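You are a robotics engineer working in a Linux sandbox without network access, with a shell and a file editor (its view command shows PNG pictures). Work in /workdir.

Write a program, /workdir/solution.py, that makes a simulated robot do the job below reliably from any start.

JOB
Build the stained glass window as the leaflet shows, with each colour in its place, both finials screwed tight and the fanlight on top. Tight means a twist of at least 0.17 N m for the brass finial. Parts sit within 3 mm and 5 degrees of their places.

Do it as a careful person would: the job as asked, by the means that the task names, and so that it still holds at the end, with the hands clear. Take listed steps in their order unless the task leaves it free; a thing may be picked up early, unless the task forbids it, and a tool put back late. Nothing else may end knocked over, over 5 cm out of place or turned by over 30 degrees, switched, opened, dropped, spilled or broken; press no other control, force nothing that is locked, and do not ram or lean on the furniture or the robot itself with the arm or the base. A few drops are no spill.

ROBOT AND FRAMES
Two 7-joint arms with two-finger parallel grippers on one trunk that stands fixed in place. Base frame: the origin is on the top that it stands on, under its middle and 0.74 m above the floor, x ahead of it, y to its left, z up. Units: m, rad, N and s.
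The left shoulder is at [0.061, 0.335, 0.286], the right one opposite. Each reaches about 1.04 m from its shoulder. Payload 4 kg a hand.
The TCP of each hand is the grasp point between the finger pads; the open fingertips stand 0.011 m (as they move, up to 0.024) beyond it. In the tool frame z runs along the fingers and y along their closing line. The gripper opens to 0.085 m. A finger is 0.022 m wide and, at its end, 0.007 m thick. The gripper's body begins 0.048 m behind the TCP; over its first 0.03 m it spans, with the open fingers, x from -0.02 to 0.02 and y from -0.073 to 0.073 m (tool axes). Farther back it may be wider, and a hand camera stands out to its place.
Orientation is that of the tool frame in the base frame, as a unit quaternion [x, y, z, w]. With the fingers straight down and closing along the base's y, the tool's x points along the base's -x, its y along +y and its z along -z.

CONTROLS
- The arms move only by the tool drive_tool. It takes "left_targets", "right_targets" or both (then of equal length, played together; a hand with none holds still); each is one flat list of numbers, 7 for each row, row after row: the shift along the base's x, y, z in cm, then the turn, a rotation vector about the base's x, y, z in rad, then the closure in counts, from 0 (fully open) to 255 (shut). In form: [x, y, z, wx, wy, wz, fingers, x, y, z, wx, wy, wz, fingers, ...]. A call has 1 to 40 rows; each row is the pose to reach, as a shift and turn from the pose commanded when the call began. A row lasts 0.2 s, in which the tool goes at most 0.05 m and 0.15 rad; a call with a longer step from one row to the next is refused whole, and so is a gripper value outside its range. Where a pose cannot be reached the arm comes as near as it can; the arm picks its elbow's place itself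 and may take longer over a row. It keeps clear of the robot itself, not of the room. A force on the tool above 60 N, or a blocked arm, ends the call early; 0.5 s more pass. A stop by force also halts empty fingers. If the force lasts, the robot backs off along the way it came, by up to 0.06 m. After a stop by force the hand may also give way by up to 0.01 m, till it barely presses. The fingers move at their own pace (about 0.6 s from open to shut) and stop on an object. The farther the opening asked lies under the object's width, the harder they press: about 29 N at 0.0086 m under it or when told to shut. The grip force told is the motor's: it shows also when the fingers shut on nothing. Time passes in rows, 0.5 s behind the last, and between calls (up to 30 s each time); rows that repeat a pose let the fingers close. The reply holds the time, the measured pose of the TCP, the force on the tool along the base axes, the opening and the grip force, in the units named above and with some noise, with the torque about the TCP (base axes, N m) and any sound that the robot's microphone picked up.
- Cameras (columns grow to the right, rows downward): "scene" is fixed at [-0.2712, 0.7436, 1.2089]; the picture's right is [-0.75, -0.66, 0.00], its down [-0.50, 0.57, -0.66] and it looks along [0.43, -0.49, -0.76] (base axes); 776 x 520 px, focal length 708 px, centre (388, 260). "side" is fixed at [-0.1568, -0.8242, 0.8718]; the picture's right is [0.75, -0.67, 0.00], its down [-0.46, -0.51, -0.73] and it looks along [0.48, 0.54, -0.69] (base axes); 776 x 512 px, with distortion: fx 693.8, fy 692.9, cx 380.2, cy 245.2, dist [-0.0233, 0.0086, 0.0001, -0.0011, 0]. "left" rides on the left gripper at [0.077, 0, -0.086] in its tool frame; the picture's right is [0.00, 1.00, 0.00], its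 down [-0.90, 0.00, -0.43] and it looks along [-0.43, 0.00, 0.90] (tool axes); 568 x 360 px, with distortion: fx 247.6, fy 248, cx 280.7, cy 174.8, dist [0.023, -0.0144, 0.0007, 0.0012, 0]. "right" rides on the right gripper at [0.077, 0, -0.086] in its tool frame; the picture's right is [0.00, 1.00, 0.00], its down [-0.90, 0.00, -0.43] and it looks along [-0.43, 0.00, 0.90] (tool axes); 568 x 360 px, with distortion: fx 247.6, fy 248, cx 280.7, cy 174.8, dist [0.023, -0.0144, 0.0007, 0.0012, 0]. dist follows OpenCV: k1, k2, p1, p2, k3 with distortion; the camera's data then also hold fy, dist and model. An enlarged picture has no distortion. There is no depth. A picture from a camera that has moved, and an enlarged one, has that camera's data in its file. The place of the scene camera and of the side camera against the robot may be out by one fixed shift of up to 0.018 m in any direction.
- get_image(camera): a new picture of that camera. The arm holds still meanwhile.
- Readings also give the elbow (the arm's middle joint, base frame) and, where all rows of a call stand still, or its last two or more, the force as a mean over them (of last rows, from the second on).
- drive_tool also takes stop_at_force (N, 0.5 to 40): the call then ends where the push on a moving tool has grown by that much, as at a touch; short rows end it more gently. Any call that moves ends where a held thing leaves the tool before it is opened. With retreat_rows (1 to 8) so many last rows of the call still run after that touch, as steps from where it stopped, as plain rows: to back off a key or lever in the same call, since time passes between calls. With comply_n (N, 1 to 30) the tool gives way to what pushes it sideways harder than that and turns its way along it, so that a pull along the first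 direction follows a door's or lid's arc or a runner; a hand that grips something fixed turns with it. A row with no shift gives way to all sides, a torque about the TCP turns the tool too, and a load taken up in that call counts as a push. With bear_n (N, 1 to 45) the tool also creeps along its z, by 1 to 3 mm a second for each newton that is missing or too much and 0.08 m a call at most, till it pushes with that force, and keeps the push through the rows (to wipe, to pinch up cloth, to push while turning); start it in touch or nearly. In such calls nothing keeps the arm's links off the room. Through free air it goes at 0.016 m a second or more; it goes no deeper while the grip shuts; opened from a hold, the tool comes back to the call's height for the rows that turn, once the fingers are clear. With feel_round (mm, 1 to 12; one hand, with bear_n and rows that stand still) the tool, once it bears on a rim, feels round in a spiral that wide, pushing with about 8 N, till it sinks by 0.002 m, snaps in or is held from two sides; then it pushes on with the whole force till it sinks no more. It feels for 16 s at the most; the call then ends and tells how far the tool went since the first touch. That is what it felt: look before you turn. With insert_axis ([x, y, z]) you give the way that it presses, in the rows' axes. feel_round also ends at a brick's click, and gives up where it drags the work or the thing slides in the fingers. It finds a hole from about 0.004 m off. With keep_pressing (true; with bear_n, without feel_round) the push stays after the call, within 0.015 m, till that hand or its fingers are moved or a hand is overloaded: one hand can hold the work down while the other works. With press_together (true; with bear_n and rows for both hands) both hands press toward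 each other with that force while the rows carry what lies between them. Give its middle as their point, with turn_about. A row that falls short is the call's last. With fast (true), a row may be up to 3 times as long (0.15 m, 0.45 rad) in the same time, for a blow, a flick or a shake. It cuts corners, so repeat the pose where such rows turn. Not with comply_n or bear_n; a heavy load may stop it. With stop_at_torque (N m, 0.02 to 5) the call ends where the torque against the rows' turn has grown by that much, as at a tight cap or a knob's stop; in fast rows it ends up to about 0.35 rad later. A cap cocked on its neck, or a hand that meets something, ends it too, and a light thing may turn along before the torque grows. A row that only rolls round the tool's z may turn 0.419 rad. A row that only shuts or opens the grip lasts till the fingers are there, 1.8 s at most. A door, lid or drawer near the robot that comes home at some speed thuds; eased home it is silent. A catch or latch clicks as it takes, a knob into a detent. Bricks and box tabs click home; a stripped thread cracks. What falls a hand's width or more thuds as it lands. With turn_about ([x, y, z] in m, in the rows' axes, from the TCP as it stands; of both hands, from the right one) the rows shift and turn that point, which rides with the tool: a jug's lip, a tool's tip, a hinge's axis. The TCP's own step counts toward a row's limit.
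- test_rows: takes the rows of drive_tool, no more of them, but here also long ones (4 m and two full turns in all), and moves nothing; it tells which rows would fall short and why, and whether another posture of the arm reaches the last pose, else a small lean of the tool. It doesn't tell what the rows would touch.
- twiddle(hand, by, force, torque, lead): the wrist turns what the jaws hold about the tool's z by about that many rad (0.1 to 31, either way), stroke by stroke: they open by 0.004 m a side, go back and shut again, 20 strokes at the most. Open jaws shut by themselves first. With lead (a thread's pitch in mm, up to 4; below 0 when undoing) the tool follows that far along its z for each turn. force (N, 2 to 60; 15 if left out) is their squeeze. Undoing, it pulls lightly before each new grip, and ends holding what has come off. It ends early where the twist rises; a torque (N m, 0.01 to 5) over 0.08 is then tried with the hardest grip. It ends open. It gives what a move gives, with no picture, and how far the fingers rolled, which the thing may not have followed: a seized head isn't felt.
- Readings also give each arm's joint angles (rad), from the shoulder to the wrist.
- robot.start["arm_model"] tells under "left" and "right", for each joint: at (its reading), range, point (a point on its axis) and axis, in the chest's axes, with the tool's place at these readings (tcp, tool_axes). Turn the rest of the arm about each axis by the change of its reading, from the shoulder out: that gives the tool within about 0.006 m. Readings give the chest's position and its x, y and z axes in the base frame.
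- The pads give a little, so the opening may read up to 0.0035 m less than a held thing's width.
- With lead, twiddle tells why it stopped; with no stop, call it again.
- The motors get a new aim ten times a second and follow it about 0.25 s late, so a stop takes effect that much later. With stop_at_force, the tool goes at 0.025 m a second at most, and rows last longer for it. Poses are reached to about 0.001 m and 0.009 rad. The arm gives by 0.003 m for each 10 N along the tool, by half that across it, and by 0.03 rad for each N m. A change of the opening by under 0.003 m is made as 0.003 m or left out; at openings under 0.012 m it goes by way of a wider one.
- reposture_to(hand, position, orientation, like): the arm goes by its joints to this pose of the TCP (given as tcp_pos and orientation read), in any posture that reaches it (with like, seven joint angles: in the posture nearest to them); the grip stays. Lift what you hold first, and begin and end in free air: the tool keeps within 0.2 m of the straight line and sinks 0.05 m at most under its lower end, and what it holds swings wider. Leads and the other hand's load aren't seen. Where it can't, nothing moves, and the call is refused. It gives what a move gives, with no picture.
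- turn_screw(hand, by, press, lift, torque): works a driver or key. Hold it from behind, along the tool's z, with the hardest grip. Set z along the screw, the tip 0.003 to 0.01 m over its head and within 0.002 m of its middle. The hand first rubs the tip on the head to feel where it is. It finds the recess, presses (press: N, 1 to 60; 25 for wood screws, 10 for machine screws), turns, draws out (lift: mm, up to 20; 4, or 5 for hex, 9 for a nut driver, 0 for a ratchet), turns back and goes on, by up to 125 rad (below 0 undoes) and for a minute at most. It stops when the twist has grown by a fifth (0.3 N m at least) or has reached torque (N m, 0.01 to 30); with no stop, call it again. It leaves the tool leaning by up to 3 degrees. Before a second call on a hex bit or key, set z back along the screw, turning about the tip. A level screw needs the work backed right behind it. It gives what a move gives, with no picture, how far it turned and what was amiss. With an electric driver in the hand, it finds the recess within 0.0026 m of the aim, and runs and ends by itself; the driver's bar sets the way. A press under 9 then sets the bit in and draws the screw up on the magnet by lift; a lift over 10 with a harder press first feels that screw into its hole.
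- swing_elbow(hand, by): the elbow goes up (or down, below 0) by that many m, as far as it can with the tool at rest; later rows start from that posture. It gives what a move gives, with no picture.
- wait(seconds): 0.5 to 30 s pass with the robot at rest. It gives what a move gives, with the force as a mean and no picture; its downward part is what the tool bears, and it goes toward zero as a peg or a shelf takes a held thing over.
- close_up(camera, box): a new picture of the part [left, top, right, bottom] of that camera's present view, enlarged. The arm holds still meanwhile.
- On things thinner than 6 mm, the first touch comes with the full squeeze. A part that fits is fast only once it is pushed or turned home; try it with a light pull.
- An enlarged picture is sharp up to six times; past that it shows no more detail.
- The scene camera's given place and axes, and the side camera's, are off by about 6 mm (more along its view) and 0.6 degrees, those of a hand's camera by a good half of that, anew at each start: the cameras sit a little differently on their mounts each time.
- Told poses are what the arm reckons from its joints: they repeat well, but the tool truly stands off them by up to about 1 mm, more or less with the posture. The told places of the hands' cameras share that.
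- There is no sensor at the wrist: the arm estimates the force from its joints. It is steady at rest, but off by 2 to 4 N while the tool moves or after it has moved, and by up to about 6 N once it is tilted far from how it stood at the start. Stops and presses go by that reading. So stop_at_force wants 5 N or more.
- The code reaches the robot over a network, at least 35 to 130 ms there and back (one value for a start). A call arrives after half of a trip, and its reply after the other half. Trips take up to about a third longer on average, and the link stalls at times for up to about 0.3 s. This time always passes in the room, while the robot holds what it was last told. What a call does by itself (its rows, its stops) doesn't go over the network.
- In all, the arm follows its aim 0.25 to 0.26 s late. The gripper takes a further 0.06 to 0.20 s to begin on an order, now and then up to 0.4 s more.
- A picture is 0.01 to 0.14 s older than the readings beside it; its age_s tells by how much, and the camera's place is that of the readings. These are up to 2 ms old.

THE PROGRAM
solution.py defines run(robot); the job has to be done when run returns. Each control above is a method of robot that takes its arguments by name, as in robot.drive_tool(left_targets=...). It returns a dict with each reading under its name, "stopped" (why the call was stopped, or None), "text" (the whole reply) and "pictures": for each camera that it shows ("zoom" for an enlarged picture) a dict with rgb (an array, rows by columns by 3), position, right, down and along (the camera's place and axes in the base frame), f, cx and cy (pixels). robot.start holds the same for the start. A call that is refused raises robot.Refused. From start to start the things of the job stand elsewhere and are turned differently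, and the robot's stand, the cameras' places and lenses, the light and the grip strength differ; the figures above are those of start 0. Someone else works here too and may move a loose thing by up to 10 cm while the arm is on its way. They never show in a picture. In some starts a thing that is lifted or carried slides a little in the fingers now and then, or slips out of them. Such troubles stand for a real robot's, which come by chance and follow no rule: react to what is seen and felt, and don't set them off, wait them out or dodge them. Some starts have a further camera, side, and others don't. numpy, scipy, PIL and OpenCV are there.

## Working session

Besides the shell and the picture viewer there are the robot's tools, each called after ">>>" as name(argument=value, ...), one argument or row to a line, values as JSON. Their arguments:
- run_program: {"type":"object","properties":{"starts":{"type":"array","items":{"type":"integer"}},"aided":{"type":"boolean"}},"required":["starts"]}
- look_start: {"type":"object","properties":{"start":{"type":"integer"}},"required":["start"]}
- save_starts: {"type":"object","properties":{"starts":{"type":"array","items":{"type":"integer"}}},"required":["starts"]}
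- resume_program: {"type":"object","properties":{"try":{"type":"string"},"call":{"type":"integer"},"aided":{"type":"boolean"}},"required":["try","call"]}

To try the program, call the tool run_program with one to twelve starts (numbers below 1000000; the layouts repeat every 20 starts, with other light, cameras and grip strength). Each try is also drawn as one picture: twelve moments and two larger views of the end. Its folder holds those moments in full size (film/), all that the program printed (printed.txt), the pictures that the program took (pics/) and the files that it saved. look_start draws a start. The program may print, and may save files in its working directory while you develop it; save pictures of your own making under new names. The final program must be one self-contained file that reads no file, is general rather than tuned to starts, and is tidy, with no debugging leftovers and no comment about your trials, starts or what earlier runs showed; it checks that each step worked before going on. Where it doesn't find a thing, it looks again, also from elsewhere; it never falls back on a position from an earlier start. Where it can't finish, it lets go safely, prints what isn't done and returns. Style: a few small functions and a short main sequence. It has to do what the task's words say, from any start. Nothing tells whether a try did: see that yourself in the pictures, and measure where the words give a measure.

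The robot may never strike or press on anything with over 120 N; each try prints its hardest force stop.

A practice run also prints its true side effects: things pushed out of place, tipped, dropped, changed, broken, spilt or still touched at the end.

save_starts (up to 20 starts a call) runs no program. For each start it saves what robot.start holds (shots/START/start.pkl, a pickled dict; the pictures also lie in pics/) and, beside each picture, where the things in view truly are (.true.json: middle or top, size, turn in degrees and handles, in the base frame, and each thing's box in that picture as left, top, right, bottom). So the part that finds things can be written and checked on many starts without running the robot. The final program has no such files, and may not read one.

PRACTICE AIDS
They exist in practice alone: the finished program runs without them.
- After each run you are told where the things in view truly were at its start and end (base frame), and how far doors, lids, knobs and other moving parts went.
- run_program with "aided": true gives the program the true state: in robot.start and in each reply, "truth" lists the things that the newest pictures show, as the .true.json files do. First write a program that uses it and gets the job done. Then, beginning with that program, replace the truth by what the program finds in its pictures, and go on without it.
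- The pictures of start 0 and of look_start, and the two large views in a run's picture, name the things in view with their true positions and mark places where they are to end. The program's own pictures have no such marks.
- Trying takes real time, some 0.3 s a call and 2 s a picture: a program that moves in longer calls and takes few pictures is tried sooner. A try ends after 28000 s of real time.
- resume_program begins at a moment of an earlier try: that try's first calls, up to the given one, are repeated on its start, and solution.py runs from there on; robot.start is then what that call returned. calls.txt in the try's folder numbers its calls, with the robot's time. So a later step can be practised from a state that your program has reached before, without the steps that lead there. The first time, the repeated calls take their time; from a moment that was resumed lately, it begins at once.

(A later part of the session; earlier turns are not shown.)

```bash
cd /workdir && ls && ls runs && cat exp/base.py && cat exp/e8.py
```

```text
ba.py
exp
geo.py
m1.py
m2.py
mont.py
pics
runs
shots
solution.py
start0
tmp
vlog.py
002_start0
003_start0
004_start0
005_start0
006_start0
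007_start0
008_start0
009_start0
010_start0
011_start0
011_start1
011_start2
011_start3
011_start4
011_start5
011_start6
011_start7
011_start8
011_start9
import numpy as np, cv2, pickle
from scipy.spatial.transform import Rotation as Rot

def tool(yaw=0.0, pitch=0.0, roll=0.0):
    """Fingers down, turned by yaw about the vertical; pitch>0 leans the fingers away from the camera side."""
    return (Rot.from_euler("z", yaw, degrees=True) * Rot.from_euler("y", -pitch, degrees=True) * Rot.from_euler("x", roll, degrees=True) * Rot.from_quat([0, 1, 0, 0])).as_matrix()

CAM_P = np.array([0.0765, 0, -0.0857])
CAM_R = np.array([[0, -0.9031, -0.4294], [1, 0, 0], [0, -0.4294, 0.9031]])
LOG = []
class Hand:
    def __init__(s, robot, name):
        s.robot, s.name = robot, name
        s.read(robot.start); s.cp, s.cR = s.p.copy(), s.R.copy(); s.g = 0 if s.w > 0.08 else 255
    def read(s, r):
        s.r = r
        s.p = np.array(r[s.name + "_tcp_pos"], float); s.R = Rot.from_quat(r[s.name + "_orientation"]).as_matrix()
        s.f = np.array(r[s.name + "_ft_force"]); s.w = r[s.name + "_grip_width"]; s.q = np.array(r[s.name+"_joint angles"])
    def show(s, tag=""):
        r = s.r
        print(tag, s.name, "t", r["time"], "p", s.p, "err mm", np.round((s.p - s.cp) * 1e3, 1), "rot", np.round(Rot.from_matrix(s.R @ s.cR.T).as_rotvec(), 3), "F", s.f, "w", s.w, r[s.name + "_grip_force"])
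        for l in r["text"].split("\n"):
            if not l.startswith(("time", "left_", "right_", "chest", "left joints", "right joints")): print("    >>", l)
    def move(s, p=None, R=None, g=None, v=0.04, hold=0, **kw):
        still = p is None and R is None
        p = s.cp if p is None else np.array(p, float); R = s.cR if R is None else R
        g = s.g if g is None else g
        d = p - s.p; w = Rot.from_matrix(R @ s.R.T).as_rotvec()
        if still: d, w = d * 0, w * 0
        n = int(max(np.linalg.norm(d) / v, np.linalg.norm(w) / 0.13)) + 1
        rows = []
        for i in list(range(1, n + 1)) + [n] * hold:
            rows += list(d * 100 * i / n) + list(w * i / n) + [g]
        r = s.robot.drive_tool(**{s.name + "_targets": [float(x) for x in rows]}, **kw)
        s.cp, s.cR, s.g = p, R, g
        s.read(r)
        if r["stopped"] or "out of reach" in r["text"] or kw or still: s.show("move")
        return r
    def settle(s, p, R=None, g=None, tol=0.0003):
        for i in range(5):
            s.move(p, R if R is not None else s.cR, g)
            if np.linalg.norm(s.p - s.cp) < tol and Rot.from_matrix(s.R @ s.cR.T).magnitude() < 0.004: break
        s.show("settle %d" % i)
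    def by(s, d, w=(0, 0, 0), v=0.04, g=None, hold=0, n=None, **kw):
        d, w = np.array(d, float), np.array(w, float); g = s.g if g is None else g
        n = n or int(max(np.linalg.norm(d) / v, np.linalg.norm(w) / 0.13)) + 1
        rows = []
        for i in list(range(1, n + 1)) + [n] * hold:
            rows += list(d * 100 * i / n) + list(w * i / n) + [g]
        r = s.robot.drive_tool(**{s.name + "_targets": [float(x) for x in rows]}, **kw)
        s.read(r); s.cp = s.cp + d; s.cR = Rot.from_rotvec(w).as_matrix() @ s.cR; s.g = g; s.show("by"); s.cp = s.p.copy()
        return r
    def pic(s, tag=""):
        r = s.robot.get_image(camera=s.name); s.last = r["pictures"][s.name]
        LOG.append(dict(tag=tag, hand=s.name, p=s.p, R=s.R, w=s.w, q=s.q, pic=s.last)); return s.last
    def cam(s):
        return s.p + s.R @ CAM_P, s.R @ CAM_R
    def zoom(s, X, k=6, tag=""):
        c, Rc = s.cam(); x = Rc.T @ (np.array(X) - c)
        u, v = 280.7 + 247.6 * x[0] / x[2], 174.8 + 248 * x[1] / x[2]
        w, h = 568 / k / 2, 360 / k / 2
        u, v = np.clip(u, w, 568 - w), np.clip(v, h, 360 - h)
        r = s.robot.close_up(camera=s.name, box=[float(u - w), float(v - h), float(u + w), float(v + h)])
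        LOG.append(dict(tag=tag, hand=s.name, p=s.p, R=s.R, w=s.w, q=s.q, box=[u-w,v-h,u+w,v+h], pic=r["pictures"]["zoom"])); return r["pictures"]["zoom"]
    def aim(s, X, R, dist=0.2, up=12):
        """Put X at dist from the camera, up degrees above its axis."""
        Rc = R @ CAM_R
        d = Rc @ np.array([0, -np.sin(np.radians(up)), np.cos(np.radians(up))])
        return np.array(X) - dist * d - R @ CAM_P
def ezoom(robot, cam, X, k=6, tag=""):
    p = robot.start["pictures"][cam] if cam in robot.start["pictures"] else robot.get_image(camera=cam)["pictures"][cam]
    x = np.array([p["right"], p["down"], p["along"]]) @ (np.array(X) - p["position"])
    H, W = p["rgb"].shape[:2]
    u, v = p["cx"] + p["f"] * x[0] / x[2], p["cy"] + p["f"] * x[1] / x[2]
    w, h = W / k / 2, H / k / 2
    u, v = np.clip(u, w, W - w), np.clip(v, h, H - h)
    r = robot.close_up(camera=cam, box=[float(u - w), float(v - h), float(u + w), float(v + h)])
    LOG.append(dict(tag=tag, hand=cam, pic=r["pictures"]["zoom"]))
def dump():
    pickle.dump(LOG, open("log.pkl", "wb"))
    print("\n"*3000)
def tr(robot, key):
    t = robot.get_image(camera="scene").get("truth")
    print("TRUTH", [(a["name"][:3], a["centre"], a["yaw"], a["tilt"]) for a in t if key(a)])
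def both(robot, L, Rr, dl, dr, gl, gr, v=0.04, tag="", **kw):
    n = int(max(np.linalg.norm(dl), np.linalg.norm(dr)) / v) + 1
    rows = lambda d, g: [float(x) for i in range(1, n + 1) for x in [*(np.array(d) * 100 * i / n), 0, 0, 0, g]]
    r = robot.drive_tool(left_targets=rows(dl, gl), right_targets=rows(dr, gr), **kw); L.read(r); Rr.read(r)
    out = []
    for H, key in ((L, "bar"), (Rr, "pane")):
        c = [t for t in r["truth"] if key in t["name"]]
        if c:
            t = min(c, key=lambda t: np.linalg.norm(np.array(t["centre"]) - H.p)); out.append((np.round((np.array(t["centre"]) - H.p) * 1e3).tolist(), t["yaw"], t["tilt"], H.w))
    print(tag, r["time"], out, r["stopped"] or "", [l for l in r["text"].split("\n") if l.startswith("heard")] or "")
    return r
def run(robot):
    L, Rr = Hand(robot, "left"), Hand(robot, "right")
    T = []
    def snap(H, tag):
        r = robot.get_image(camera=H.name); LOG.append(dict(tag=tag, hand=H.name, p=H.p, R=H.R, w=H.w, q=H.q, pic=r["pictures"][H.name], truth=r["truth"])); return r["truth"]
    for H in (L, Rr): H.move([H.p[0], H.p[1], 0.40])
    Rr.move([0.45, -0.52, 0.40], tool(90)); snap(Rr, "survey")
    L.move([0.45, 0.25, 0.36], tool(90)); snap(L, "survey")
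    L.move([0.29, 0.30, 0.36]); snap(L, "survey")
    L.move([0.27, 0.08, 0.36]); snap(L, "survey")
    L.move([0.46, -0.10, 0.36]); snap(L, "survey")
    for yaw, y in ((90, -0.05), (180, 0.02), (270, 0.09)):
        L.move([0.37, y, 0.32], tool(yaw - 1)); snap(L, "cal")
    L.move([0.40, 0.2, 0.36], tool(180)); L.move([0.40, 0.35, 0.36], tool(90))
    Rr.move([0.27, -0.52, 0.36]); snap(Rr, "survey"); Rr.zoom([0.55, -0.36, 0.1], 2, "leaflet")
    Rr.move([0.27, -0.25, 0.36]); snap(Rr, "survey")
    for yaw, y in ((90, -0.05), (180, 0.02), (270, 0.09)):
        Rr.move([0.37, y, 0.32], tool(yaw - 1)); snap(Rr, "cal")
    Rr.move([0.35, -0.2, 0.36], tool(180)); Rr.move([0.35, -0.42, 0.36], tool(90))
    dump()
    tr0 = robot.get_image(camera="scene")["truth"]
    bars = sorted([t["centre"] for t in tr0 if "bar" in t["name"]], key=lambda c: c[1])
    panes = sorted([t["centre"] for t in tr0 if "pane" in t["name"] and 0.3 < t["centre"][0] < 0.44], key=lambda c: c[1])
    if not bars or not panes: return
    for k in range(9):
        tr0 = robot.get_image(camera="scene")["truth"] if k else tr0
        ok = lambda cs: [c for c in cs if any(np.linalg.norm(np.array(c) - t["centre"]) < 0.004 for t in tr0)]
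        bars, panes = ok(bars), ok(panes)
        if not bars or not panes: break
        b, p = np.array(bars[k % len(bars)]) + [0, 0, 0.066], np.array(panes[k % len(panes)]) + [0, 0, 0.035]
        both(robot, L, Rr, b + [0, 0, 0.08] - L.p, p + [0, 0, 0.05] - Rr.p, 130, 180, tag="hover")
        both(robot, L, Rr, b - L.p, p - Rr.p, 130, 180, tag="down")
        both(robot, L, Rr, [0, 0, 0], [0, 0, 0], 255, 255, tag="GRIP")
        for tag, dl, dr in (("lift", [0, 0, 0.03], [0, 0, 0.03]), ("up", [0, 0, 0.2], [0, 0, 0.2]), ("out", [0, -0.2, 0], [0, 0.25, 0]), ("back", [0, 0.2, 0], [0, -0.25, 0])):
            r = both(robot, L, Rr, dl, dr, 255, 255, tag=tag)
        both(robot, L, Rr, b + [0, 0, 0.04] - L.p, p + [0, 0, 0.03] - Rr.p, 255, 255, tag="over")
        both(robot, L, Rr, (b - L.p) * [0.6, 0.6, 0], (p - Rr.p) * [0.6, 0.6, 0], 255, 255, tag="trim")
        both(robot, L, Rr, [0, 0, b[2] - L.p[2]], [0, 0, p[2] - Rr.p[2]], 255, 255, v=0.008, tag="in", stop_at_force=8)
        both(robot, L, Rr, [0, 0, 0], [0, 0, 0], 130, 180, tag="open")
        both(robot, L, Rr, [0, 0, 0.08], [0, 0, 0.06], 130, 180, tag="away")
    print("\n" * 3000)
```

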